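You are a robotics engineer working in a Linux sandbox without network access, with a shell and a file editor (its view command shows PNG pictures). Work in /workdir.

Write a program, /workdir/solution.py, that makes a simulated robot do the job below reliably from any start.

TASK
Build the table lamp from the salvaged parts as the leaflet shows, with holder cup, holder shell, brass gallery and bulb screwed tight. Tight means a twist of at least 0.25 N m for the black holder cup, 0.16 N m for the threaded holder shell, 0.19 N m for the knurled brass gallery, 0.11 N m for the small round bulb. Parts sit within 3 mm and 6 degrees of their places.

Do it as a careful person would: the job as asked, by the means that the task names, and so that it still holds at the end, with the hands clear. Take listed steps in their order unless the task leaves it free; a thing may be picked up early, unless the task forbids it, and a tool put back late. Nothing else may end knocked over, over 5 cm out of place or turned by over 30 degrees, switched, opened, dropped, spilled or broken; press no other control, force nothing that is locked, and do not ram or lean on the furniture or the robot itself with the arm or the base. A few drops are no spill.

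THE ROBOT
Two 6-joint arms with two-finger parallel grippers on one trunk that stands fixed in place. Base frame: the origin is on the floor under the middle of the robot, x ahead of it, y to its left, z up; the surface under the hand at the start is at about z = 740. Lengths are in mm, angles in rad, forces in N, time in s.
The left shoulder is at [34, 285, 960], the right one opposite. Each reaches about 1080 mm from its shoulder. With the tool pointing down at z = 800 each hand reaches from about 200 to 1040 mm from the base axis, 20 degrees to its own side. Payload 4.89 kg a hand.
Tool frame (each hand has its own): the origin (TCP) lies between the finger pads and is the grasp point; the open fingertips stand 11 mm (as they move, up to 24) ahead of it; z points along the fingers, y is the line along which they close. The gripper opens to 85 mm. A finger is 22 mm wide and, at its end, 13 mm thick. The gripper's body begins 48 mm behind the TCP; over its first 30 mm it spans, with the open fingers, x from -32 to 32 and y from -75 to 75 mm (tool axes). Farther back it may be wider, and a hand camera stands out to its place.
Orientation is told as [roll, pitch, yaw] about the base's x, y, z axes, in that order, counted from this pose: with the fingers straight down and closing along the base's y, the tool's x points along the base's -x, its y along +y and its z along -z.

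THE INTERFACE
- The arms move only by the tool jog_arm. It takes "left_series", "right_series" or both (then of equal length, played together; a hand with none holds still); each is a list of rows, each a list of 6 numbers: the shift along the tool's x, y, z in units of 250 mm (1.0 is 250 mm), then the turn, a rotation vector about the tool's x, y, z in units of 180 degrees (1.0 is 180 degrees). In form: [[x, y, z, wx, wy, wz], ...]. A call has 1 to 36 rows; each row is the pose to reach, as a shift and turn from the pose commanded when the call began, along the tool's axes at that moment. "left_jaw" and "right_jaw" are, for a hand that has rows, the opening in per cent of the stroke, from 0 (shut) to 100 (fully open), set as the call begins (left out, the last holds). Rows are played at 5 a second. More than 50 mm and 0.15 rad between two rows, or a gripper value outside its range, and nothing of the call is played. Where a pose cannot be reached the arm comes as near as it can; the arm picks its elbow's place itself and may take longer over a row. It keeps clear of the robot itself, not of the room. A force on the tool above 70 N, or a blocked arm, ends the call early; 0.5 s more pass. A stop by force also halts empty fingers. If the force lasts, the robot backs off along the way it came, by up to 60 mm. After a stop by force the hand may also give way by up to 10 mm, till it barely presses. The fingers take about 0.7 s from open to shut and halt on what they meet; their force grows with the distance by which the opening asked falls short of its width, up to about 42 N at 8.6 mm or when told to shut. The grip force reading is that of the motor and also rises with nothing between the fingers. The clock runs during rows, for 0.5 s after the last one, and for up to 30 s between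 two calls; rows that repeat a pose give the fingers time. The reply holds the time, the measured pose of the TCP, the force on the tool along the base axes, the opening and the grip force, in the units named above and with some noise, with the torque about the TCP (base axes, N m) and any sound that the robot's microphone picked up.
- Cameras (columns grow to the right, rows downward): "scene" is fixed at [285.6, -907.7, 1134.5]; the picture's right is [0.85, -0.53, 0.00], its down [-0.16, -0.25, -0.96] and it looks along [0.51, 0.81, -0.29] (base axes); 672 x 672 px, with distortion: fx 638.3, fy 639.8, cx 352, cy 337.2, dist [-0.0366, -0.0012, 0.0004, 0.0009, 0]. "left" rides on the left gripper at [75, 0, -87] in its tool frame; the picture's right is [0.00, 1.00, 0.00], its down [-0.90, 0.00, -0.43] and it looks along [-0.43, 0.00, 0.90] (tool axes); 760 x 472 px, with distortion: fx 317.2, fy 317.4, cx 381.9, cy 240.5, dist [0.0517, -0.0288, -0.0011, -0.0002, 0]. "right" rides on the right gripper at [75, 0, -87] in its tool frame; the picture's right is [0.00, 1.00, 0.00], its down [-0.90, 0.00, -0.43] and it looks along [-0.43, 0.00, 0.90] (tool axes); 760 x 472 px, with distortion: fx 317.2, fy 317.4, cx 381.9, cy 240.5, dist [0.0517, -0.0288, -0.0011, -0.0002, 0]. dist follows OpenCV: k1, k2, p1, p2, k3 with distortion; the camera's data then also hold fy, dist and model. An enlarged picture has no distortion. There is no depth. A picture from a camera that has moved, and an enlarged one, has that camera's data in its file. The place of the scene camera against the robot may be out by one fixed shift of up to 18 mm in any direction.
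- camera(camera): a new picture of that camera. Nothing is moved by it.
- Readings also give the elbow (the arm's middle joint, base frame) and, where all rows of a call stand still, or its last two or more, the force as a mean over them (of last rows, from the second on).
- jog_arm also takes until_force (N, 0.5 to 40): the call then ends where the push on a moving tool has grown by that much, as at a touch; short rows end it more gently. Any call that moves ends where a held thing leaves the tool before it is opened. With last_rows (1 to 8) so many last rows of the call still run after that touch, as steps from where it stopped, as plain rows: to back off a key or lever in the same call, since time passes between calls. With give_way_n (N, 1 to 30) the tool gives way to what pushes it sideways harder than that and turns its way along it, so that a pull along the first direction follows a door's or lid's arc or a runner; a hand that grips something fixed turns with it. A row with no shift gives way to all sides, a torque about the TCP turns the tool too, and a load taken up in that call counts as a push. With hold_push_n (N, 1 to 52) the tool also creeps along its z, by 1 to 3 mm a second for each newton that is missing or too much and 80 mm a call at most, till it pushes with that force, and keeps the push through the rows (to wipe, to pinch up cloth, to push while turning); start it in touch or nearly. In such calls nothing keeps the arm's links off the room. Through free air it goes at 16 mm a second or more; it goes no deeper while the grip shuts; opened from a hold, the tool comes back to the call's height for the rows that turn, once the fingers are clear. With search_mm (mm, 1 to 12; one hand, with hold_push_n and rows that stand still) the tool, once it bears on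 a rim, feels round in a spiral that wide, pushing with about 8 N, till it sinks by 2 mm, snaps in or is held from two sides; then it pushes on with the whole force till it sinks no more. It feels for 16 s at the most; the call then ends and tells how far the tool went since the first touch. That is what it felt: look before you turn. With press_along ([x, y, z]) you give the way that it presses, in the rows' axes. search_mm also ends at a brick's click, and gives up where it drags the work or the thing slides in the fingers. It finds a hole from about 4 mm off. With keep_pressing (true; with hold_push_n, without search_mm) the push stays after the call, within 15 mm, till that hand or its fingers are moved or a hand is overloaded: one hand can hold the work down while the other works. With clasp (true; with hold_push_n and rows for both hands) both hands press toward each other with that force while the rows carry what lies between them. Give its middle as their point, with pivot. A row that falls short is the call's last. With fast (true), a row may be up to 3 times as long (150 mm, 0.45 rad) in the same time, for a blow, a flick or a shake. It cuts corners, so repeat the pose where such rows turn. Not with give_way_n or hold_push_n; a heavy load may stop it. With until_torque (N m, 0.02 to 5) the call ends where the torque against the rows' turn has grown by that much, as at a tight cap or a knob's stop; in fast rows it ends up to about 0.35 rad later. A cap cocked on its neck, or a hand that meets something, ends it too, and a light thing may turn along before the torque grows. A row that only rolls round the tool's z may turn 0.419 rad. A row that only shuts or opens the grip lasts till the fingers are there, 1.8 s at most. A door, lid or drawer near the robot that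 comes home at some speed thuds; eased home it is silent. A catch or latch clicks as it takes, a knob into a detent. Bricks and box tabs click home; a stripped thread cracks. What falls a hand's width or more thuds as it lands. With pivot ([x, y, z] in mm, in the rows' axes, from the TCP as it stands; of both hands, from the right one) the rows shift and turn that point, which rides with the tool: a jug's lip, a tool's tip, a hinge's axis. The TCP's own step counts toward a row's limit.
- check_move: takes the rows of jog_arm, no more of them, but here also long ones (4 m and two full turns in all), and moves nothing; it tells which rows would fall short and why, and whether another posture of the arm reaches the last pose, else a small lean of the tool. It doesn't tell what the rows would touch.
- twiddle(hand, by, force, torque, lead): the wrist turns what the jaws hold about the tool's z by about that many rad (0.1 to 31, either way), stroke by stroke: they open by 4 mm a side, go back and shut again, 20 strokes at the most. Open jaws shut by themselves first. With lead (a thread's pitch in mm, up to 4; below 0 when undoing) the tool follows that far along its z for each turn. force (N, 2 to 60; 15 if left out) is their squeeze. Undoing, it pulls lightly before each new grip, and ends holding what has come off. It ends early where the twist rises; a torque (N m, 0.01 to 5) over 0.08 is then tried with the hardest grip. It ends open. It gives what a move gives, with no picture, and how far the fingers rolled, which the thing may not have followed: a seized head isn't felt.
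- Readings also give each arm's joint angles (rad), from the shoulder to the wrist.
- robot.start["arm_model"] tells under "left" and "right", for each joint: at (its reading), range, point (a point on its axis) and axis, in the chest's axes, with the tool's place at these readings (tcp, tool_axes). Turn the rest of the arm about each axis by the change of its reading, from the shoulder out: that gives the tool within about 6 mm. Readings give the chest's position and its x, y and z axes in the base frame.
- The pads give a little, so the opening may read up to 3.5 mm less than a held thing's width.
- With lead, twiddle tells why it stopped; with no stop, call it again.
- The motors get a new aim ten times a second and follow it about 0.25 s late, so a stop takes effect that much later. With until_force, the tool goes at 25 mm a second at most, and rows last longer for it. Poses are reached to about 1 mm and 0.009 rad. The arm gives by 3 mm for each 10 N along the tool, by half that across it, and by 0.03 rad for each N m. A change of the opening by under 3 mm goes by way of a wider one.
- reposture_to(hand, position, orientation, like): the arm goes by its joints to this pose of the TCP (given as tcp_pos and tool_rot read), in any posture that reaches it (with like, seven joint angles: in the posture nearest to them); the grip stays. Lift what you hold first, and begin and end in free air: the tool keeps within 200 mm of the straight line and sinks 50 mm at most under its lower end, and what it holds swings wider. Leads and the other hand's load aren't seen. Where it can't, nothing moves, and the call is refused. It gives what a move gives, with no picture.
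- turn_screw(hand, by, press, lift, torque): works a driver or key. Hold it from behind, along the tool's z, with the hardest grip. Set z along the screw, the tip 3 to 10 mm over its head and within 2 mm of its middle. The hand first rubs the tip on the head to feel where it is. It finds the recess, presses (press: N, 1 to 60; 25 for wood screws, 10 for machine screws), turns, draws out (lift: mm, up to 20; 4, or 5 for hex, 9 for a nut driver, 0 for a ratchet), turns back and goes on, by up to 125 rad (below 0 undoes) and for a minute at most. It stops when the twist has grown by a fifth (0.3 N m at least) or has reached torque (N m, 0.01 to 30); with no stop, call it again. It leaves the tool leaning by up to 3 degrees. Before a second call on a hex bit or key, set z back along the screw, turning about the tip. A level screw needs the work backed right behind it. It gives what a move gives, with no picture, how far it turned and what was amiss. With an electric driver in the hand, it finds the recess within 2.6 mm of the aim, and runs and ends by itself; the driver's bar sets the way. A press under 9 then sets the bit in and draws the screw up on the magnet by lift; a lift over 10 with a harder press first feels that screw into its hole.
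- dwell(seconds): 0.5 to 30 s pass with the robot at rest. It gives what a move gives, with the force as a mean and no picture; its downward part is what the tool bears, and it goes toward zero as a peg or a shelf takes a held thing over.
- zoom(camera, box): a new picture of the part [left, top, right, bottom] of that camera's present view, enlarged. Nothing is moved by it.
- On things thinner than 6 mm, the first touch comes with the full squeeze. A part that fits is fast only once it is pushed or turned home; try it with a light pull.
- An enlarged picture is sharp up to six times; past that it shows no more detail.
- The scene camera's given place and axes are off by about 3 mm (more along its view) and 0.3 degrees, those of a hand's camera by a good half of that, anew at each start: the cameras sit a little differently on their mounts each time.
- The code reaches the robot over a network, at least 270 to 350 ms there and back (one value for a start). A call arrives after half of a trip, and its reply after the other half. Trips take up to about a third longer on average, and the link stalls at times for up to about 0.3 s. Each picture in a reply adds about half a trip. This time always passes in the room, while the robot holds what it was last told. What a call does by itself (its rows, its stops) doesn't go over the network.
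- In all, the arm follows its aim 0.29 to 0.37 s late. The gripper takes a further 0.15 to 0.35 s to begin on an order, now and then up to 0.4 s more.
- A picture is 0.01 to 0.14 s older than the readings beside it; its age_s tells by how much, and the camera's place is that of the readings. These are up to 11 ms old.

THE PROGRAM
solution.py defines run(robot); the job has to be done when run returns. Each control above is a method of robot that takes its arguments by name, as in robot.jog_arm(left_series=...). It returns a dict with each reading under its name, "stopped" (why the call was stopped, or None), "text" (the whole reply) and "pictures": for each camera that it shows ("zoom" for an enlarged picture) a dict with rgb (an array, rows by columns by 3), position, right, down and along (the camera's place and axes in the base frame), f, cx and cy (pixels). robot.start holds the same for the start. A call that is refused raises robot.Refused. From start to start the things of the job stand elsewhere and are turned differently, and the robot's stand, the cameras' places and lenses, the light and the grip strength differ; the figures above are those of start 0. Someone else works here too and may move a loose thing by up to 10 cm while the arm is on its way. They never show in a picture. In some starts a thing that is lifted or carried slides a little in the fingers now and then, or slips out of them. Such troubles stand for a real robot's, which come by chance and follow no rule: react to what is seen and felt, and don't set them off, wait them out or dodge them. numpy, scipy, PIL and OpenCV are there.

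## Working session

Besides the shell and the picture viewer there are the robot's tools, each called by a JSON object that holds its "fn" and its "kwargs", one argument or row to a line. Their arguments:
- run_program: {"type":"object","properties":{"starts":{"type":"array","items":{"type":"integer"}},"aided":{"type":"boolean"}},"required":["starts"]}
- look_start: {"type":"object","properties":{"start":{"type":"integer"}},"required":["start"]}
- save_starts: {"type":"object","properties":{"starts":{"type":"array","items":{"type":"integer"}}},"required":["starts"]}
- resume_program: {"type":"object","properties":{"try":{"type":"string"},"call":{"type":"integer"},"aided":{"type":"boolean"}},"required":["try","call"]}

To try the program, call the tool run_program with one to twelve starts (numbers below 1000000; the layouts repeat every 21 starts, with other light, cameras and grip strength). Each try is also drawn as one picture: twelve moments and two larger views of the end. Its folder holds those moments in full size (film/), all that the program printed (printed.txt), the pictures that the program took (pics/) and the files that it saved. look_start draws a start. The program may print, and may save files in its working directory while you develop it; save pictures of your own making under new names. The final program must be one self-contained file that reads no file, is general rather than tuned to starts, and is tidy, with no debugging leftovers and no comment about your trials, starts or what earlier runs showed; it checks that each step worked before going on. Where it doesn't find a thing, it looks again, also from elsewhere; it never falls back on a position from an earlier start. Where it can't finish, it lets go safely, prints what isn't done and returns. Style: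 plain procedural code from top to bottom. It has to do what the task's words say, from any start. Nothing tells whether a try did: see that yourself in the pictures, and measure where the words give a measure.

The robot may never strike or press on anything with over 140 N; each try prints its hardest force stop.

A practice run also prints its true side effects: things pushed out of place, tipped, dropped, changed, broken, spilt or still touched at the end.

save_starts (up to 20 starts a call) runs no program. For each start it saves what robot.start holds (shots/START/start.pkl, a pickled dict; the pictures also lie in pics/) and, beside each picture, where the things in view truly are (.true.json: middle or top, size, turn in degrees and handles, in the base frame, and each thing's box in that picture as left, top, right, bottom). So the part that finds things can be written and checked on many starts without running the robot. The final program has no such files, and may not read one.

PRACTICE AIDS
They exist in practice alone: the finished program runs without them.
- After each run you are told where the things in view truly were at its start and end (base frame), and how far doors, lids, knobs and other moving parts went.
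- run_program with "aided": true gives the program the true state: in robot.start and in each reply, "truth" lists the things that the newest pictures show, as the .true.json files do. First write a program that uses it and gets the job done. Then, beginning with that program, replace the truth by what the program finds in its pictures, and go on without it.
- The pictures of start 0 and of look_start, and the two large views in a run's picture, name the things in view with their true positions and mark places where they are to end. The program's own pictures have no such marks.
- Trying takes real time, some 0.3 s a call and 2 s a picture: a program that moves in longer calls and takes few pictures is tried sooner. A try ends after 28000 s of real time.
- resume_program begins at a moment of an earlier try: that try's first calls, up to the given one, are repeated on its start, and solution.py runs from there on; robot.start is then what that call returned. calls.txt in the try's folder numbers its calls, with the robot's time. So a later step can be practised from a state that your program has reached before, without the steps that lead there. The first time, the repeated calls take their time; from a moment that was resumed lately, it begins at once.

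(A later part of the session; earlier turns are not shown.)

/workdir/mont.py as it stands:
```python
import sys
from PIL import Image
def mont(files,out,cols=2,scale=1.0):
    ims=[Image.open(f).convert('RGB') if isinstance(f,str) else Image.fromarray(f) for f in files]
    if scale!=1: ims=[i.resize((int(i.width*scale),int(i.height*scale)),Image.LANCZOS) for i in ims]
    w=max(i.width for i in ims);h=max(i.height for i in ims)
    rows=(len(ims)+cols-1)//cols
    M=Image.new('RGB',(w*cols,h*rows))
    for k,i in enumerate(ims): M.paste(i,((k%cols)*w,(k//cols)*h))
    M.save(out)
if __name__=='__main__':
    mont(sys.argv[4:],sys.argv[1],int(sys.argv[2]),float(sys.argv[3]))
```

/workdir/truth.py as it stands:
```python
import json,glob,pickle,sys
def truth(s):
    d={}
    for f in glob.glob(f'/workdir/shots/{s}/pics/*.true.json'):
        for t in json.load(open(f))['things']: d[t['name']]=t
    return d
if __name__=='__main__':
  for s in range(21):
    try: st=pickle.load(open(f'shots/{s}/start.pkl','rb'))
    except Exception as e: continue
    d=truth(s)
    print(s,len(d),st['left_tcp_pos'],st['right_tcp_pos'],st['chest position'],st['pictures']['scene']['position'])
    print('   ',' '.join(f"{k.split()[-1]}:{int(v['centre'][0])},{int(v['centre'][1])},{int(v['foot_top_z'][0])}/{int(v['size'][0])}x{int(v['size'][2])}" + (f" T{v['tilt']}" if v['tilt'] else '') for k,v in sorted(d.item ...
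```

View /tmp/a.png

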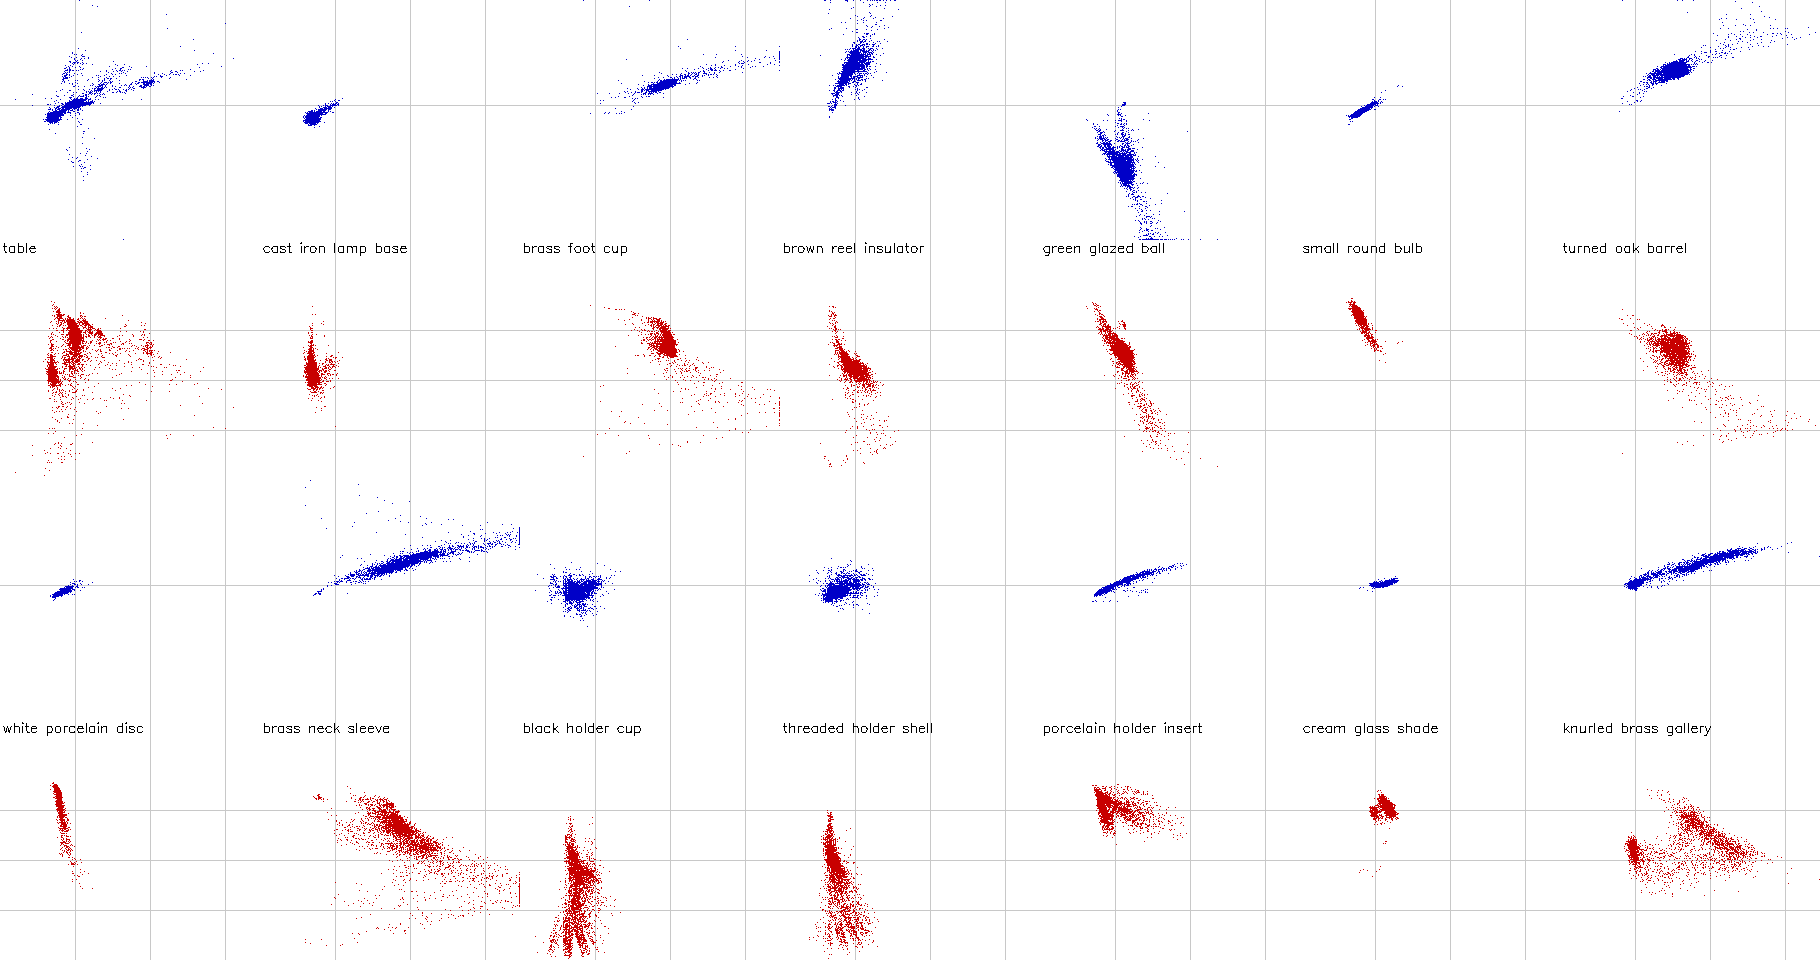

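```bash
cd /workdir && python3 dev/meas.py "[-5,-9,-6]" cup shell insert bulb gallery barrel && python3 - <<'E'
import pickle, numpy as np
o=pickle.load(open('/workdir/data/close_1.pkl','rb'))
for k,(t,a,b) in o.items():
    im=np.log(b['rgb'].astype(np.float32)+8); F=np.dstack([im.mean(2),im[...,0]-im[...,1],im[...,1]-im[...,2]])
    print(k,a['rgb'].shape,b['rgb'].shape,round(b['f']),b['position'],np.median(F[20:200,:100].reshape(-1,3),0).round(3))
for s in (0,9):
  for pic in pickle.load(open(f'/workdir/data/survey_{s}.pkl','rb')):
    im=np.log(pic['rgb'].astype(np.float32)+8); F=np.dstack([im.mean(2),im[...,0]-im[...,1],im[...,1]-im[...,2]])
    print(s,pic['hand'],np.median(F[150:280,200:560].reshape(-1,3),0).round(3), 'finger',np.median(F[440:460,100:160].reshape(-1,3),0).round(2))
E
```

```text
brass foot cup             side [-25.6    5.86   7.18] along -28.3 res 1.06  top [-0.05  3.21  1.72] res 0.44
turned oak barrel          side [-42.02  29.54  22.39] along -60.5 res 0.58  top [ 0.46 -0.83  1.1 ] res 0.04
porcelain holder insert    side [-21.51   7.73   6.32] along -26.3 res 0.63  top [  5.69  -1.63 -62.82] res 0.44
black holder cup           side [-19.02   4.1    1.16] along -20.4 res 0.59  top [ 0.21 -0.78 -1.3 ] res 1.40
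threaded holder shell      side [ 58.81 -48.04 -54.57] along 89.1 res 1.22  top [ 0.22  2.64 -2.13] res 0.51
knurled brass gallery      side [ 11.4  -35.58 -21.42] along 34.8 res 1.27  top [ 0.19 -1.19  0.5 ] res 1.05
small round bulb           side [ 2.77 -5.28 -8.92] along 6.9 res 0.57  top [-0.04  2.32  0.43] res 0.01
cast iron lamp base (672, 672, 3) (473, 760, 3) 908 [ 823.7 -111.  1024.5] [4.168 0.05  0.066]
brass foot cup (672, 672, 3) (473, 760, 3) 1264 [777.3  64.  938.1] [5.145 0.059 0.172]
turned oak barrel (672, 672, 3) (473, 760, 3) 1178 [ 650.4 -161.8  937.3] [4.869 0.13  0.203]
brown reel insulator (672, 672, 3) (473, 760, 3) 1146 [671.7 -38.4 936.7] [4.879 0.137 0.221]
white porcelain disc (672, 672, 3) (473, 760, 3) 1251 [ 770.7 -297.8  937.3] [4.894 0.136 0.22 ]
green glazed ball (672, 672, 3) (473, 760, 3) 1179 [677.8 125.2 941.3] [4.147 0.062 0.158]
brass neck sleeve (672, 672, 3) (473, 760, 3) 1268 [829.4 128.  935.9] [5.027 0.073 0.178]
porcelain holder insert (672, 672, 3) (473, 760, 3) 1162 [ 619.4 -257.1  936.9] [4.934 0.132 0.213]
cream glass shade (672, 672, 3) (473, 760, 3) 901 [ 667.3 -480.9  952.7] [5.036 0.132 0.204]
black holder cup (672, 672, 3) (473, 760, 3) 1162 [ 861.1 -243.2  939.9] [4.945 0.136 0.223]
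threaded holder shell (672, 672, 3) (473, 760, 3) 1097 [621.   55.8 935.8] [5.221 0.056 0.144]
knurled brass gallery (672, 672, 3) (473, 760, 3) 1220 [ 674.5 -363.6  936.7] [5.028 0.129 0.207]
small round bulb (672, 672, 3) (473, 760, 3) 935 [784.7 192.2 943.6] [5.13  0.056 0.171]
wooden bulb stand (672, 672, 3) (473, 760, 3) 1287 [816.6  88.2 935.7] [5.059 0.067 0.173]
0 left [5.052 0.079 0.174] finger [3.52 0.   0.03]
0 left [5.091 0.08  0.177] finger [3.6  0.02 0.03]
0 left [5.031 0.081 0.176] finger [3.81 0.   0.  ]
0 left [4.984 0.079 0.172] finger [ 3.87 -0.02  0.  ]
0 left [5.07  0.075 0.166] finger [4.17 0.01 0.02]
0 right [5.189 0.08  0.181] finger [4.08 0.   0.03]
0 right [5.116 0.077 0.181] finger [3.99 0.   0.03]
0 right [5.062 0.074 0.177] finger [3.78 0.02 0.05]
0 right [5.174 0.077 0.181] finger [3.91 0.02 0.07]
0 right [5.183 0.077 0.174] finger [4.14 0.02 0.05]
9 left [4.914 0.08  0.175] finger [3.49 0.   0.03]
9 left [4.876 0.083 0.18 ] finger [3.46 0.02 0.03]
9 left [4.926 0.083 0.178] finger [3.75 0.   0.  ]
9 left [4.83  0.082 0.181] finger [ 3.86 -0.02 -0.02]
9 left [4.961 0.08  0.177] finger [4.06 0.02 0.  ]
9 right [5.081 0.093 0.173] finger [3.53 0.03 0.03]
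9 right [5.058 0.093 0.179] finger [3.53 0.03 0.03]
9 right [5.009 0.089 0.176] finger [4.27 0.03 0.  ]
9 right [5.133 0.092 0.177] finger [4.05 0.03 0.  ]
9 right [5.222 0.09  0.165] finger [3.71 0.02 0.02]
```

View /tmp/a.png

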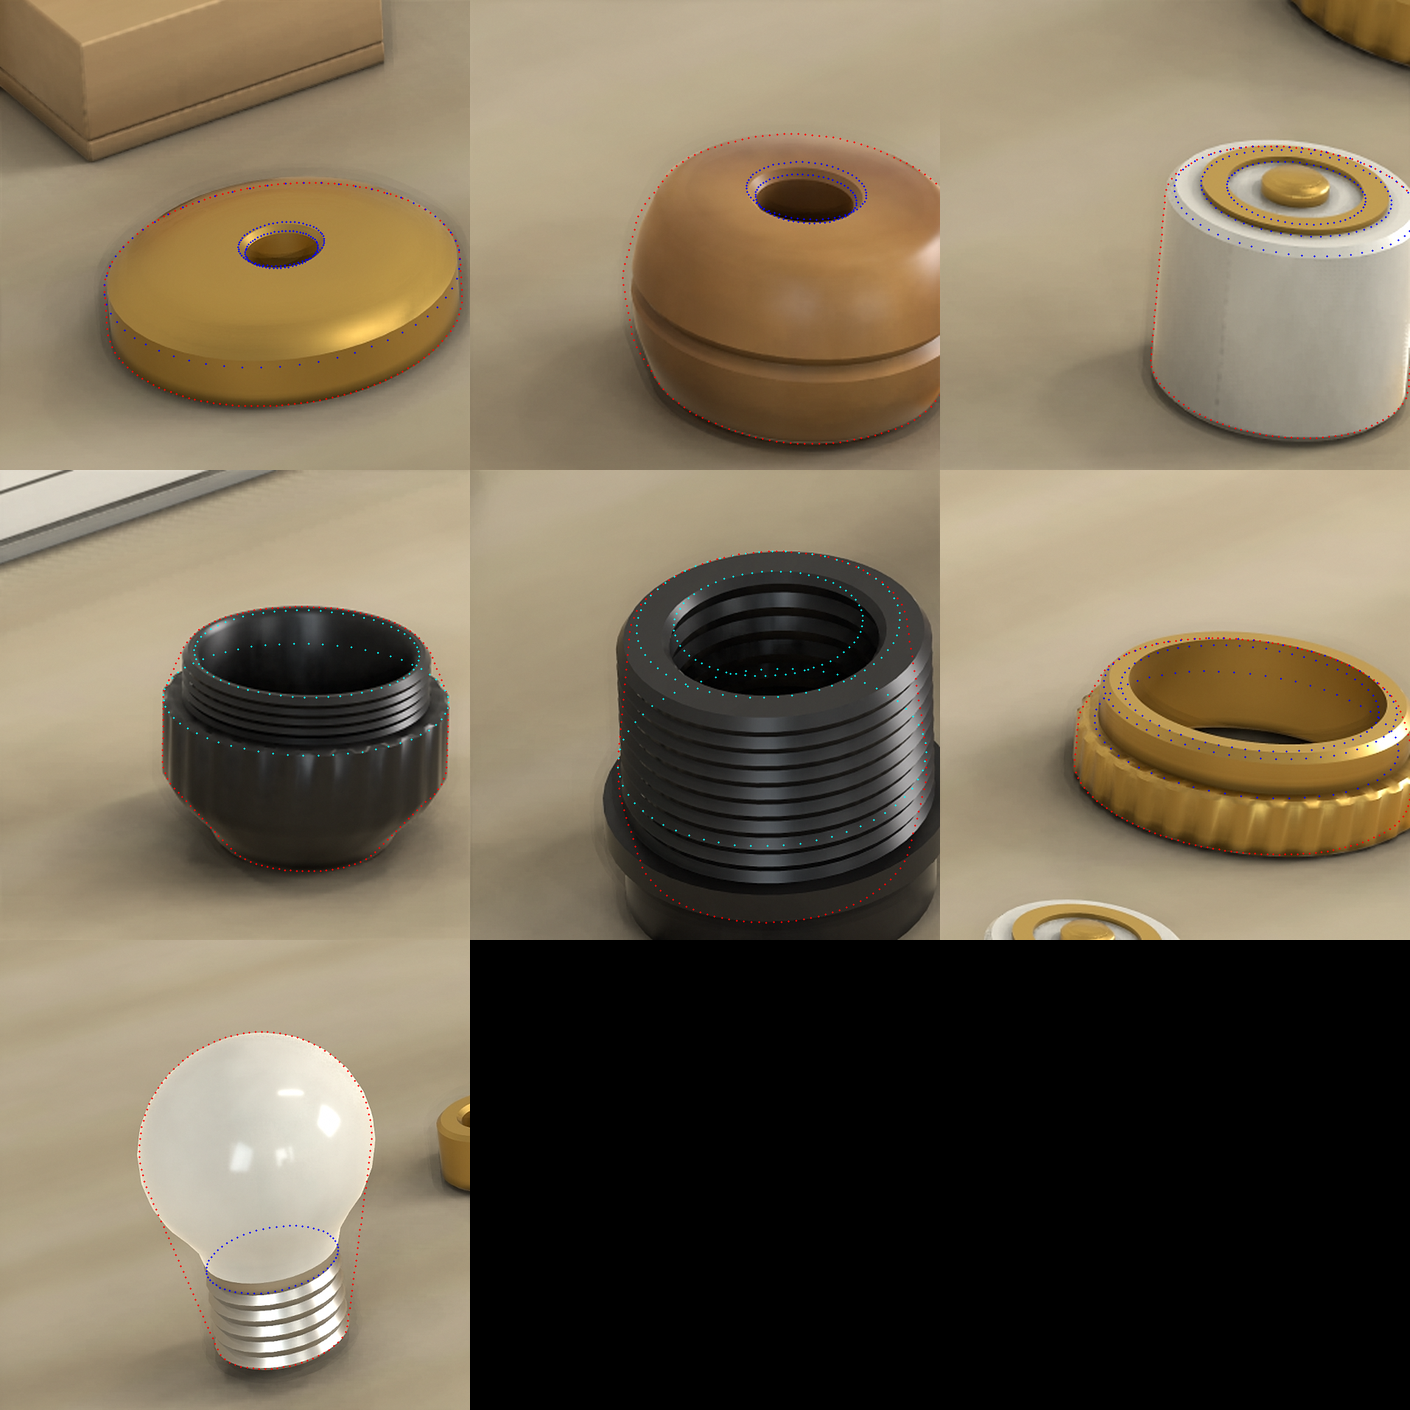

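```bash
mkdir -p /workdir/src && cd /workdir && cat > src/a_parts.py <<'E'
"""Builds the table lamp: finds the parts with the hand cameras, threads them on in the leaflet's
order, screws cup, shell, gallery and bulb tight and sets the shade on top.

Lengths are in mm. A pose is [x, y, z, azimuth, tilt], the angles in degrees; with a tilt the
fingers lean toward the camera's side, so that the camera is on top.
"""
import cv2
import numpy as np
from scipy import ndimage
from scipy.optimize import least_squares
from scipy.spatial.transform import Rotation

TABLE = 740.0
HANDS = {"left": 1, "right": -1}


def arc(radius, height, half_width, half_height, first, last):
    angles = np.radians(np.linspace(first, last, 13))
    return list(zip(radius + half_width * np.cos(angles), height + half_height * np.sin(angles)))


# The parts in the leaflet's order. All are round; outline lists (radius, height) from the bottom up.
# width: what the jaws read on it. tips: how far over its bottom the fingertips end, upright and tilted.
# entry, rest, seat: heights over the table at which its bottom meets the lamp, comes to rest and
# is home. tilts: the hand's tilts that clear the rod. torque: the twist to tighten it with, in N m.
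PARTS = {
    "base": dict(colour="dark", outline=[(64, 0), (65, 1), (65, 8), (55, 12.5), (40, 17), (20, 21), (5, 22)],
                 width=9.6, tips=(112, 108), tilts=(0, 35, 50), seat=0),
    "foot cup": dict(colour="brass", outline=[(26.5, 0), (27, .5), (27, 8), (22, 10), (15, 11.5), (6.5, 12)],
                     width=52.8, tips=(1.5, 1.5), tilts=(50, 55), entry=152, seat=22),
    "barrel": dict(colour="oak", outline=[(13, 0), (16, 3), (18, 7), (19.3, 12), (18, 17), (16, 21), (13, 24)],
                   width=38.5, tips=(3, 3), tilts=(40, 50), entry=152, seat=34),
    "reel": dict(colour="brown", outline=[(23, 0), (25.2, 2), (26, 5), (26, 23), (25.2, 26), (23, 28)],
                 width=51.5, tips=(3, 3), tilts=(40, 50), entry=152, seat=58),
    "disc": dict(colour="white", outline=[(18, 0), (20, 2), (20, 12), (18, 14)],
                 width=39.3, tips=(2, 2), tilts=(0, 35, 50), entry=152, seat=86),
    "ball": dict(colour="green", outline=arc(5.5, 14, 14, 14, -85, 85),
                 width=38.1, tips=(5, 3), tilts=(0, 35, 50), entry=152, seat=100),
    "sleeve": dict(colour="brass", outline=[(10, 0), (11, 1), (11, 13), (10, 14)],
                   width=22.0, tips=(2, 2), tilts=(0, 35, 50), entry=152, seat=128),
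    "holder cup": dict(colour="dark", outline=[(11, 0), (12, 2), (20.3, 11), (20.3, 22), (17.7, 29)],
                       width=39.8, tips=(10, 6), tilts=(0, 35, 50), entry=152, rest=146, seat=142,
                       pitch=1.0, torque=0.35),
    "insert": dict(colour="white", outline=[(14, 0), (15, 1), (15, 24), (14, 25), (11, 25.6)],
                   width=30.1, tips=(17, 14), tilts=(0, 35, 50), entry=171, seat=152),
    "shell": dict(colour="dark", outline=[(20.5, 0), (23, 9), (23, 13), (20.5, 36.5), (19, 38)],
                  width=40.9, tips=(16, 15), tilts=(0, 35, 50), entry=178, rest=169, seat=164,
                  pitch=1.5, torque=0.24),
    "gallery": dict(colour="brass", outline=[(27.5, 0), (28.7, 1), (28.7, 9), (26, 16), (25, 17)],
                    width=57.4, tips=(2, 1.5), tilts=(0, 35, 50), entry=202, rest=185, seat=179,
                    pitch=2.5, torque=0.27),
    "bulb": dict(colour="white", outline=arc(0, 49.5, 22.5, 22.5, -50, 85),
                 width=44.4, tips=(36, 35), tilts=(0, 35, 50), entry=202, rest=189, seat=181,
                 pitch=3.6, torque=0.17),
    "shade": dict(colour="cream", outline=[(28.5, 0), (29, .5), (29, 79.5), (28.5, 80)],
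                  width=57.8, tips=(55, 50), tilts=(0, 35, 50), entry=253, seat=189),
}
ROD_TOP = 152


def radius(name):
    return max(r for r, _ in PARTS[name]["outline"])


def height(name):
    return max(z for _, z in PARTS[name]["outline"])
E
cat > src/b_vision.py <<'E'


# ---------------------------------------------------------------- pictures

def fingertip(gap):
    """How far the fingertips stand ahead of the TCP at this opening."""
    return 11 + 0.94 * (np.sqrt(57.2 ** 2 - (gap / 2 - 4.9) ** 2) - 43.1)


def camera_of(view, error=None):
    """Place and axes of a view's camera, corrected for how it sits on its mount."""
    error = mount_error[view["hand"]] if error is None else error
    axes = Rotation.from_rotvec(error[3:]).as_matrix() @ view["axes"]
    return view["place"] + error[:3] @ view["axes"], axes


def project(view, points, error=None):
    """Pixels of points in the base frame; those far outside the lens's field get -1000."""
    place, axes = camera_of(view, error)
    x, y, depth = np.moveaxis((points - place) @ axes.T, -1, 0)
    x, y = x / np.maximum(depth, 1), y / np.maximum(depth, 1)
    k1, k2, p1, p2, k3 = view["dist"]
    r2 = np.minimum(x * x + y * y, 3.0)
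    gain = 1 + k1 * r2 + k2 * r2 ** 2 + k3 * r2 ** 3
    bent = np.stack([x * gain + 2 * p1 * x * y + p2 * (r2 + 2 * x * x),
                     y * gain + p1 * (r2 + 2 * y * y) + 2 * p2 * x * y], -1)
    return np.where((r2 < 3.0)[..., None], bent * view["f"] + view["centre"], -1000.0)


def sample(image, pixels):
    pixels = np.asarray(pixels, np.float32)
    return cv2.remap(image, pixels[..., 0], pixels[..., 1], cv2.INTER_LINEAR, borderValue=0)


def unblocked_pixels(view, tcp, axes, gap):
    """1 where the picture shows the room, 0 where it shows the hand's own gripper."""
    mask = np.ones(view["tint"].shape[:2], np.float32)
    tip = fingertip(gap)
    boxes = [((-60, 38), (-45, 45), (-80, -52))]
    for side in (-1, 1):
        boxes.append(((-11.5, 12), side * (gap / 2 + np.array([-0.5, 15])), (tip - 40, tip + 1)))
        boxes.append(((-20, 20), side * (gap / 2 + np.array([-1, 26])), (tip - 62, tip - 38)))
        boxes.append(((-20, 20), side * np.array([min(gap / 4, 20), gap / 4 + 52]), (-62, tip - 55)))
    place, camera_axes = camera_of(view)
    for box in boxes:
        corners = (tcp + np.array(np.meshgrid(*box)).reshape(3, -1).T @ axes.T - place) @ camera_axes.T
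        pixels = corners[:, :2] / np.maximum(corners[:, 2:], 4) * view["f"] + view["centre"]
        cv2.fillConvexPoly(mask, cv2.convexHull(pixels.astype(np.int32)), 0)
    return mask


def make_view(hand, picture, tcp, axes, gap):
    """A picture with its camera. Its tint holds brightness, red over green and green over blue."""
    logs = np.log(cv2.GaussianBlur(picture["rgb"].astype(np.float32), (0, 0), 0.7) + 8)
    tint = np.dstack([logs.mean(2), logs[..., 0] - logs[..., 1], logs[..., 1] - logs[..., 2]])
    view = dict(hand=hand, tint=tint, place=np.array(picture["position"], float),
                axes=np.array([picture["right"], picture["down"], picture["along"]], float),
                f=np.array([picture["f"], picture.get("fy", picture["f"])]),
                centre=np.array([picture["cx"], picture["cy"]]), dist=picture.get("dist", np.zeros(5)))
    view["open"] = unblocked_pixels(view, tcp, axes, gap)
    return view


def ramp(value, low, high):
    return np.clip((value - low) / (high - low), 0, 1)


def likeness(colour, view, pixels):
    """How much these pixels look like a colour, from 0 to 1, judged against the table's tint."""
    light, red, yellow = np.moveaxis(sample(view["tint"], pixels) - table_tint[view["hand"]], -1, 0)
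    if colour == "brass":
        return ramp(yellow, .10, .26) * ramp(red - .45 * yellow, .07, .02)
    if colour == "oak":
        return ramp(red, .05, .17) * ramp(yellow, .03, .10) * ramp(red - .45 * yellow, 0, .03)
    if colour == "brown":
        return ramp(red, .02, .12) * ramp(yellow - .5 * red, .03, -.03) * ramp(light, -.1, -.3)
    if colour == "green":
        return ramp(red, -.06, -.2)
    if colour == "white":
        return ramp(yellow - .15 * light, -.02, -.08) * ramp(light, -.4, -.2) * ramp(red, -.16, -.11)
    if colour == "dark":
        grey = np.maximum(ramp(yellow, -.03, -.08), ramp(light, -1.1, -1.5))
        return ramp(light, -.25, -.6) * grey * ramp(abs(red + .06), .18, .12)
    if colour == "cream":
        return ramp(yellow, .02, .055) * ramp(yellow, .22, .16) * ramp(abs(red), .06, .04) * ramp(light, -.3, -.2)
    return ramp(abs(yellow), .06, .04) * ramp(abs(red), .045, .03) * ramp(abs(light + .1), .55, .45)


# ---------------------------------------------------------------- fitting outlines to pictures

ROUND = np.radians(np.arange(0, 360, 5))
NORMALS = np.stack([np.cos(ROUND), np.sin(ROUND)], 1)


def surface(name):
    return np.array([(r * c, r * s, z) for r, z in PARTS[name]["outline"] for c, s in NORMALS])


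def edges(name, view, spot, reach):
    """Looks for the part's edge within reach (mm) of where its outline would be with its bottom at spot.

    Gives the outline's points on the part, the edge's pixels, the edge's strength (0 to 1, or nan
    where the place can't be seen) and the size of a pixel there.
    """
    points = surface(name)
    pixels = project(view, spot + points)
    outer = (pixels @ NORMALS.T).argmax(0)
    place, axes = camera_of(view)
    pixel_size = max(((spot + points.mean(0)) - place) @ axes[2], 1) / view["f"][0]
    step = max(0.15, pixel_size / 3)
    span, count = int(max(1.2, 1.5 * pixel_size) / step), int(reach / step) + 1
    offsets = np.arange(-count - span, count + span + 1) * step / pixel_size
    lines = pixels[outer, None] + NORMALS[:, None] * offsets[:, None]
    sums = np.cumsum(likeness(PARTS[name]["colour"], view, lines), 1)
    fall = (2 * sums[:, span:-span] - sums[:, :-2 * span] - sums[:, 2 * span:]) / span
    seen = ndimage.minimum_filter1d(sample(view["open"], lines), 2 * span + 1, 1)[:, span:-span] > 0.99
    best = (fall * seen * np.linspace(0.85, 1, 2 * count + 1)).argmax(1)
    found = pixels[outer] + NORMALS * (offsets[best + span] + 0.5 * step / pixel_size)[:, None]
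    strength = np.where(seen[:, count] & (pixels.min() > -999), (fall * seen)[np.arange(len(best)), best], np.nan)
    return points[outer], found, strength, pixel_size


def misfit(view, spot, edge, error=None):
    """Distances (mm) from the outline at spot to the edge that was found."""
    points, found, _, pixel_size = edge
    return ((project(view, spot + points, error) - found) * NORMALS).sum(1) * pixel_size


def edge_weight(edge):
    return ramp(np.nan_to_num(edge[2]), 0.1, 0.4)


def fit_outline(name, views, spot, reach=8.0, free_height=False):
    """Shifts spot till the part's outline lies on its edges. Gives the spot and the share that fits."""
    spot = np.array(spot, float)
    ways = np.eye(3)[:3 if free_height else 2]
    for reach in np.geomspace(reach, 2.0, 4):
        found = [edges(name, view, spot, reach) for view in views]
        off = np.concatenate([misfit(view, spot, edge) for view, edge in zip(views, found)])
        slope = np.array([np.concatenate([misfit(view, spot + way, edge) for view, edge in zip(views, found)]) - off
                          for way in ways]).T
        trust, shift = np.concatenate([edge_weight(edge) for edge in found]), np.zeros(len(ways))
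        for scale in np.geomspace(reach, reach / 4, 6):
            weight = trust / (1 + ((off + slope @ shift) / scale) ** 2)
            shift = -np.linalg.solve(slope.T * weight @ slope + 0.05 * np.eye(len(ways)), slope.T * weight @ off)
        spot += shift @ ways
    seen = np.concatenate([~np.isnan(edge[2]) for edge in found])
    return spot, (trust / (1 + ((off + slope @ shift) / 1.2) ** 4)).sum() / max(seen.sum(), 40)
E
cat > dev/tv.py <<'E'
import sys, pickle, glob, time, numpy as np
sys.path.insert(0,'/workdir')
from mont import mont
from truth import truth
np.set_printoptions(precision=2, suppress=True, linewidth=200)
for f in sorted(glob.glob('/workdir/src/[a-z]_*.py')): exec(compile(open(f).read(),f,'exec'))
if 'mount_error' not in globals():
    mount_error={h:np.zeros(6) for h in HANDS}; table_tint={}
NAMES={'cast iron lamp base':'base','brass foot cup':'foot cup','turned oak barrel':'barrel','brown reel insulator':'reel','white porcelain disc':'disc','green glazed ball':'ball','brass neck sleeve':'sleeve','black holder cup':'holder cup','porcelain holder insert':'insert','threaded holder shell':'shell','knurled brass gallery':'gallery','small round bulb':'bulb','cream glass shade':'shade'}
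def tspot(t):
    c=np.array(t['centre'][:2]+[t['foot_top_z'][0]],float)
    if 'base' in t['name']: a=np.radians(t['yaw']+90); c[:2]-=2*np.array([np.cos(a),np.sin(a)])
    return c
def load(s,keep=(0,1,2,3)):
    P=[p for k,p in enumerate(pickle.load(open(f'/workdir/data/survey_{s}.pkl','rb'))) if k%5 in keep]
    for h in HANDS: mount_error[h]=np.zeros(6)
    V=[make_view(p['hand'],p,*p['pose'],85) for p in P]
    T={NAMES[t['name']]:tspot(t) for p in P for t in p['truth'] if t['name'] in NAMES}
    for v,p in zip(V,P): v['rgb']=p['rgb']
    g=np.mgrid[700:950:10,-450:450:10,740:741].T[0]
    for h in HANDS:
        table_tint[h]=np.median(np.concatenate([sample(v['tint'],project(v,g))[sample(v['open'],project(v,g))>.99] for v in V if v['hand']==h]),0)
    return V,T
STARTS=(0,2,3,4,5,7,9,12,14,16,17,18)
E
cat > dev/t1.py <<'E'
from tv import *
V,T=load(0)
ims=[]
for v in V[2:3]+V[4:5]:
    g=np.mgrid[:472,:760].transpose(1,2,0)[...,::-1]
    im=v['rgb'].copy(); im[v['open']<.5,2]=200; ims.append(im)
    c=lambda k: likeness(k,v,g)
    ims.append((np.dstack([c('brass')+c('oak')*.6+c('brown')*.5,c('brass')+c('green')+c('oak')*.3,c('dark')+c('brown')*.3])*255).clip(0,255).astype(np.uint8))
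    ims.append((np.dstack([c('cream')+c('white'),c('white')+c('table')*.4,c('white')])*255).clip(0,255).astype(np.uint8))
mont([ims[i] for i in (0,3,1,4,2,5)],'/tmp/a.png',2,1)
for s in STARTS[:4]:
    V,T=load(s); t=time.time()
    print(s,' '.join('%s %s %.2f |'%(n[:5],(lambda r:(r[0]-T[n])[:2].round(1))(r:=fit_outline(n,V,T[n]+[3,-3,0])),r[1]) for n in PARTS),time.time()-t)
E
cd dev && python3 t1.py
```

```text
0 base [-1.4  0.1] 0.30 | foot  [ 0.2 -2.7] 0.50 | barre [-0.8 -3.9] 0.43 | reel [-0.1 -1.7] 0.49 | disc [ 0.4 -3.8] 0.43 | ball [-0.3 -2.2] 0.46 | sleev [ 0.  -2.4] 0.48 | holde [-0.7  1.2] 0.22 | inser [ 1.7 -6.1] 0.42 | shell [-1.5  2.3] 0.35 | galle [ 0.8 -4.7] 0.65 | bulb [-0.6 -1.4] 0.41 | shade [ 0.3 -4.6] 0.57 | 1.9667510986328125
2 base [1.8 0.9] 0.42 | foot  [-1.1  0.9] 0.45 | barre [-2.6  3.6] 0.63 | reel [ 1.7 -0. ] 0.49 | disc [-0.1  0.9] 0.52 | ball [1.3 0.1] 0.51 | sleev [1.4 0.1] 0.53 | holde [0.9 0.1] 0.34 | inser [-0.1  0. ] 0.50 | shell [0.4 2.2] 0.44 | galle [-1.7  2.4] 0.87 | bulb [-0.1  0.7] 0.40 | shade [-1.5  0.6] 0.41 | 2.0913116931915283
3 base [ 0.1 -0.4] 0.64 | foot  [ 0.5 -0. ] 0.72 | barre [ 0.8 -0.4] 0.61 | reel [-0.5 -0.1] 0.72 | disc [ 1.6 -1. ] 0.49 | ball [-0.   0.1] 0.72 | sleev [ 0.7 -0.7] 0.71 | holde [ 0.5 -0.7] 0.41 | inser [ 1.5 -1.7] 0.60 | shell [-0.1  1.2] 0.44 | galle [0.4 0.1] 0.75 | bulb [0.  0.4] 0.57 | shade [1.3 1.2] 0.48 | 1.9805397987365723
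4 base [-1.9 -0.1] 0.40 | foot  [-1.5  0.3] 0.42 | barre [-1.7 -0.2] 0.46 | reel [-1.5 -0.3] 0.48 | disc [-1.8 -1.7] 0.61 | ball [-2.9 -1.1] 0.61 | sleev [-2.5  0.4] 0.55 | holde [ 0.2 -0.7] 0.34 | inser [-1.   0.4] 0.32 | shell [-3.3  1.1] 0.39 | galle [-3.  -0.2] 0.69 | bulb [-1.1 -0.8] 0.55 | shade [-0.7  0.3] 0.37 | 1.9700524806976318
```

View /tmp/a.png

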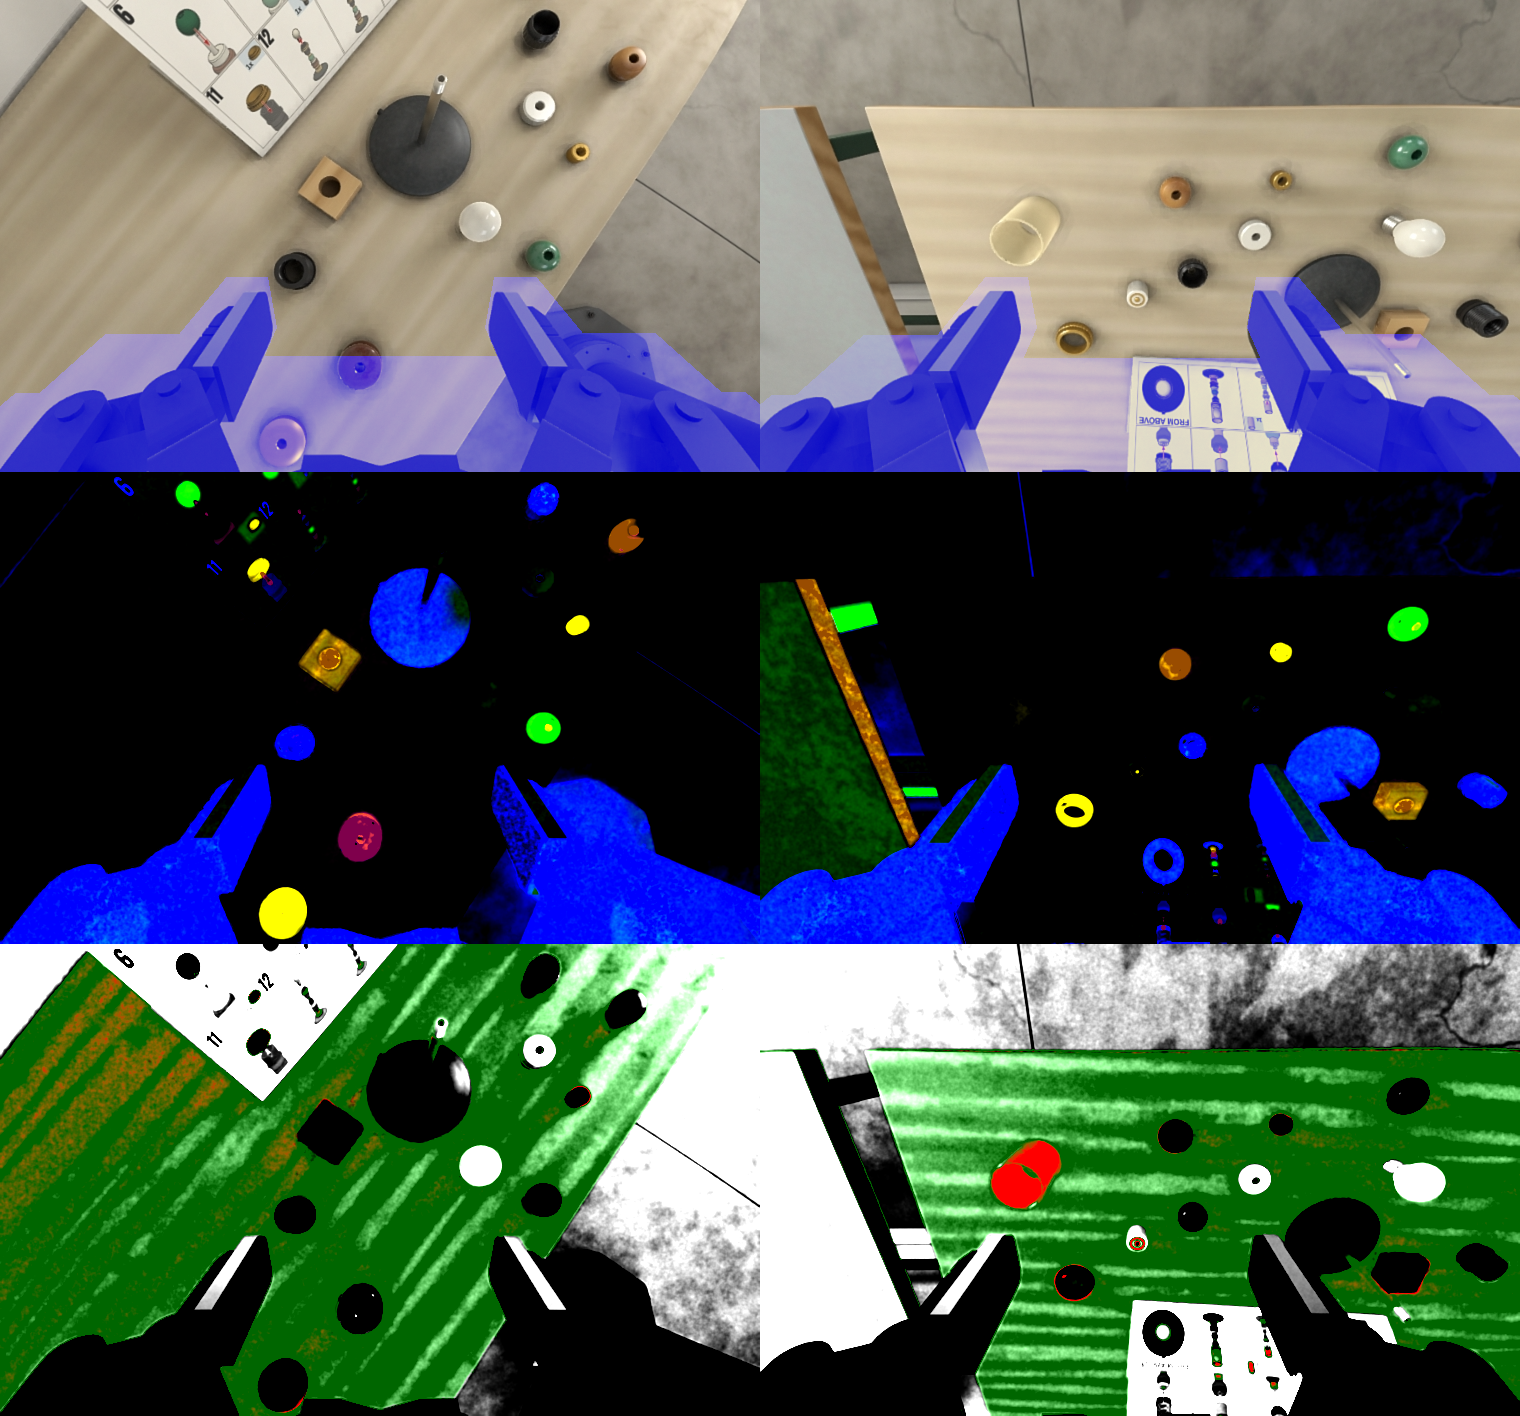

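```bash
cd /workdir && python3 - <<'E'
s=open('src/b_vision.py').read()
s=s.replace("ramp(yellow - .15 * light, -.02, -.08)","ramp(yellow + .1 * light, -.025, -.065)")
s=s.replace("boxes = [((-60, 38), (-45, 45), (-80, -52))]","boxes = [((-60, 19), (-45, 45), (-80, -52))]")
s=s.replace("(-11.5, 12), side * (gap / 2 + np.array([-0.5, 15])), (tip - 40, tip + 1)","(-12, 11), side * (gap / 2 + np.array([-0.7, 12])), (tip - 40, tip - 1)")
s=s.replace("((-20, 20), side * (gap / 2 + np.array([-1, 26])), (tip - 62, tip - 38))","((-16, 14), side * (gap / 2 + np.array([-2, 24])), (tip - 62, tip - 38))")
s=s.replace("((-20, 20), side * np.array([min(gap / 4, 20), gap / 4 + 52]), (-62, tip - 55))","((-18, 20), side * np.array([gap / 4 + 6, gap / 4 + 52]), (-62, tip - 53))")
s+='''

def calibrate_cameras(views, found):
    """Finds how each hand's camera sits on its mount, so that all views agree on where things stand."""
    names, hands = list(found), list(HANDS)
    for reach in (9.0, 5.0, 2.5, 2.0):
        seen = [(view, k, edges(name, view, found[name], reach)) for view in views for k, name in enumerate(names)]
        seen = [entry for entry in seen if edge_weight(entry[2]).sum() > 25]

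        def misfits(unknowns):
            errors = dict(zip(hands, unknowns[:12].reshape(2, 6) * MOUNT_SPREAD))
            spots = np.c_[unknowns[12:].reshape(-1, 2), np.full(len(names), TABLE)]
            return np.concatenate([misfit(view, spots[k], edge, errors[view["hand"]]) * edge_weight(edge)
                                   for view, k, edge in seen] + [0.5 * unknowns[:12]])

        guess = np.concatenate([mount_error[hand] / MOUNT_SPREAD for hand in hands] + [found[n][:2] for n in names])
        best = least_squares(misfits, guess, loss="cauchy", f_scale=reach / 4, max_nfev=8).x
        mount_error.update(zip(hands, best[:12].reshape(2, 6) * MOUNT_SPREAD))
        found.update((name, np.r_[xy, TABLE]) for name, xy in zip(names, best[12:].reshape(-1, 2)))
'''
open('src/b_vision.py','w').write(s)
s=open('src/a_parts.py').read()
s=s.replace('ROD_TOP = 152\n','ROD_TOP = 152\nMOUNT_SPREAD = np.array([2, 2, 2, .004, .004, .004])\n')
open('src/a_parts.py','w').write(s)
E
cat > dev/t2.py <<'E'
from tv import *
out={}
for s in STARTS:
    V,T=load(s); t=time.time(); F={k:v.copy() for k,v in T.items()}
    calibrate_cameras(V,F)
    d=np.array([F[n]-T[n] for n in PARTS])[:,:2]
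    print(s,'L',mount_error['left']*[1,1,1,1e3,1e3,1e3],'R',mount_error['right']*[1,1,1,1e3,1e3,1e3],'mean',d.mean(0),'sd',d.std(0),'%.1fs'%(time.time()-t))
    print('    ',' '.join('%s %.2f'%(n[:5],fit_outline(n,V,F[n],3)[1]) for n in PARTS))
    sv=[[ (lambda r:r[0]-F[n] if r[1]>.6 else [np.nan]*3)(fit_outline(n,[v],F[n],4)) for n in PARTS] for v in V]
    sv=np.array(sv)[...,:2]; print('     view means',np.nanmean(sv,1).round(1).tolist(),'sd',np.nanstd(sv))
    out[s]=(dict(mount_error),F)
pickle.dump(out,open('/workdir/data/cal.pkl','wb'))
E
cd dev && python3 t2.py 2>&1 | grep -v Warn
```

```text
0 L [ 0.28 -2.23 -1.15  1.74 -3.02  3.25] R [ 3.09  0.32  2.97 -0.16 -1.35  0.35] mean [-0.44 -0.37] sd [0.66 0.85] 31.1s
     base 0.61 foot  0.91 barre 0.66 reel 0.85 disc 0.69 ball 0.88 sleev 0.96 holde 0.36 inser 0.49 shell 0.41 galle 0.95 bulb 0.78 shade 0.68
     view means [[0.1, -0.2], [0.0, -0.1], [-0.0, 0.1], [-0.1, -0.1], [0.3, 0.2], [0.8, -0.7], [0.3, 0.2], [0.2, 0.1]] sd 0.9503928167240588
2 L [ 0.27  0.71 -0.79  3.96 -0.77  0.68] R [-0.63  1.34  1.73  0.84  2.76 -0.26] mean [-0.28  0.29] sd [0.97 0.6 ] 31.1s
     base 0.59 foot  0.88 barre 0.74 reel 0.85 disc 0.66 ball 0.88 sleev 0.94 holde 0.36 inser 0.40 shell 0.43 galle 0.91 bulb 0.70 shade 0.51
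     view means [[0.0, -0.1], [0.1, 0.1], [-0.1, -0.1], [0.7, 0.3], [0.1, 0.2], [0.4, -0.1], [0.3, -0.8], [-0.0, 0.1]] sd 0.6706062608804034
3 L [-0.46 -2.32 -0.84  2.38 -0.98 -1.96] R [ 0.69  0.36 -0.66 -1.14  0.43 -2.07] mean [ 0.12 -0.23] sd [0.38 0.6 ] 27.0s
     base 0.73 foot  0.91 barre 0.67 reel 0.92 disc 0.53 ball 0.85 sleev 0.97 holde 0.47 inser 0.54 shell 0.47 galle 0.85 bulb 0.78 shade 0.54
     view means [[0.2, -0.5], [-0.1, -0.0], [-0.2, -0.2], [-0.0, -0.0], [0.0, 0.0], [0.4, 0.1], [0.2, 0.1], [-0.0, 0.1]] sd 0.4172149728892893
4 L [ 2.34  0.8   2.7   0.97  3.16 -0.18] R [-0.29  0.41  1.5   3.63 -1.53 -2.64] mean [-1.27  0.44] sd [0.53 0.74] 28.1s
     base 0.70 foot  0.89 barre 0.68 reel 0.87 disc 0.70 ball 0.90 sleev 0.96 holde 0.35 inser 0.42 shell 0.56 galle 0.93 bulb 0.77 shade 0.60
     view means [[0.2, -0.5], [0.1, -0.2], [-0.2, -0.0], [-0.0, -0.1], [0.1, -0.1], [0.2, 0.3], [0.3, 0.4], [-0.0, 0.4]] sd 0.6145558188056234
5 L [ 0.53 -0.18 -1.47 -2.67  0.55 -2.2 ] R [ 1.75  1.04 -1.57  1.16  0.52 -0.58] mean [-0.21  0.24] sd [1.1 0.7] 32.8s
     base 0.71 foot  0.87 barre 0.66 reel 0.90 disc 0.55 ball 0.93 sleev 0.79 holde 0.30 inser 0.43 shell 0.49 galle 0.90 bulb 0.69 shade 0.58
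     view means [[-0.0, -0.1], [0.4, 0.3], [0.1, 0.1], [0.3, 0.2], [0.4, 0.4], [-0.3, 0.2], [-0.3, -0.1], [-0.0, 0.8]] sd 0.6214297723080833
7 L [ 1.48  1.09  1.3   0.19 -0.53  0.27] R [ 0.81  0.4  -0.41  0.97  0.9   1.3 ] mean [-0.28  0.71] sd [0.66 0.75] 29.0s
     base 0.61 foot  0.93 barre 0.68 reel 0.88 disc 0.69 ball 0.79 sleev 0.93 holde 0.34 inser 0.36 shell 0.44 galle 0.94 bulb 0.68 shade 0.58
     view means [[0.3, -0.0], [0.0, -0.0], [-0.1, -0.1], [0.3, 0.2], [0.2, -0.1], [0.1, 0.1], [0.3, 0.1], [0.0, 0.2]] sd 0.5744353113281817
9 L [ 1.15 -0.29 -1.95 -0.41 -0.75 -1.82] R [ 0.03  2.23 -0.77  1.51  1.41 -2.28] mean [-0.9  0.3] sd [0.99 0.93] 27.7s
     base 0.72 foot  0.92 barre 0.64 reel 0.90 disc 0.67 ball 0.89 sleev 0.95 holde 0.35 inser 0.48 shell 0.42 galle 0.94 bulb 0.71 shade 0.58
     view means [[-0.1, -0.2], [0.2, 0.2], [-0.1, 0.2], [0.1, -0.2], [-0.2, 0.6], [-0.1, -0.4], [-0.2, 0.0], [-0.0, -0.0]] sd 0.61186267599757
12 L [ 0.2  -0.63  4.11  3.73 -3.52  0.76] R [ 0.32  0.65 -1.21 -1.28 -0.82 -2.67] mean [ 0.33 -0.02] sd [0.69 0.52] 22.8s
     base 0.66 foot  0.93 barre 0.70 reel 0.90 disc 0.75 ball 0.95 sleev 0.96 holde 0.36 inser 0.52 shell 0.46 galle 0.92 bulb 0.76 shade 0.62
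     view means [[0.2, -0.3], [-0.0, -0.1], [0.2, 0.6], [-0.0, -0.5], [-0.1, 0.0], [0.1, -0.9], [0.2, -0.3], [0.1, 0.5]] sd 0.6564927287769092
14 L [ 0.48 -0.01  3.63 -0.99  1.66 -2.17] R [ 1.56 -1.26 -0.88  0.51 -1.69 -1.95] mean [-0.15 -0.88] sd [0.55 0.68] 22.4s
     base 0.68 foot  0.95 barre 0.64 reel 0.77 disc 0.73 ball 0.95 sleev 0.97 holde 0.38 inser 0.38 shell 0.52 galle 0.97 bulb 0.75 shade 0.66
     view means [[-0.4, 0.1], [0.7, -0.0], [0.2, -0.0], [0.1, -0.0], [0.2, 0.1], [-0.4, -0.3], [-0.1, -0.2], [0.0, -0.2]] sd 0.5815707302514779
16 L [ 2.02  0.13  1.49  1.65  3.85 -3.76] R [ 1.34 -1.49 -2.44 -4.11  1.01  1.66] mean [0.53 0.06] sd [0.89 0.75] 30.1s
     base 0.65 foot  0.93 barre 0.72 reel 0.82 disc 0.53 ball 0.94 sleev 0.91 holde 0.36 inser 0.43 shell 0.42 galle 0.89 bulb 0.69 shade 0.71
     view means [[0.5, -0.3], [-0.0, 0.1], [0.1, 0.3], [0.2, -0.3], [0.2, 0.6], [-0.1, -0.3], [-0.1, -0.2], [0.1, 0.3]] sd 0.6078875596002565
17 L [ 1.73  0.73 -2.06 -1.1  -0.02  1.16] R [ 0.33 -0.42 -0.07  1.42  1.33 -0.22] mean [-0.49 -0.74] sd [1.19 0.91] 31.0s
     base 0.61 foot  0.95 barre 0.69 reel 0.79 disc 0.61 ball 0.93 sleev 0.92 holde 0.29 inser 0.35 shell 0.38 galle 0.94 bulb 0.61 shade 0.55
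     view means [[0.2, -0.6], [-0.1, 0.1], [0.7, -0.8], [-0.6, 0.1], [0.5, 0.0], [0.0, 0.1], [-0.2, -0.0], [0.1, 0.2]] sd 0.9883748265164133
18 L [ 0.11 -0.13  1.89  3.9  -0.16  0.28] R [ 1.53 -1.52  1.98  1.44  0.67 -0.51] mean [ 0.28 -0.23] sd [1.06 0.39] 26.4s
     base 0.62 foot  0.92 barre 0.74 reel 0.91 disc 0.72 ball 0.92 sleev 0.97 holde 0.31 inser 0.43 shell 0.44 galle 0.96 bulb 0.50 shade 0.71
     view means [[0.3, -0.9], [0.2, -0.0], [-0.1, -0.4], [-0.3, -0.1], [0.2, 0.0], [0.3, 0.2], [-0.2, 0.3], [-0.1, 0.2]] sd 0.635568683414315
```

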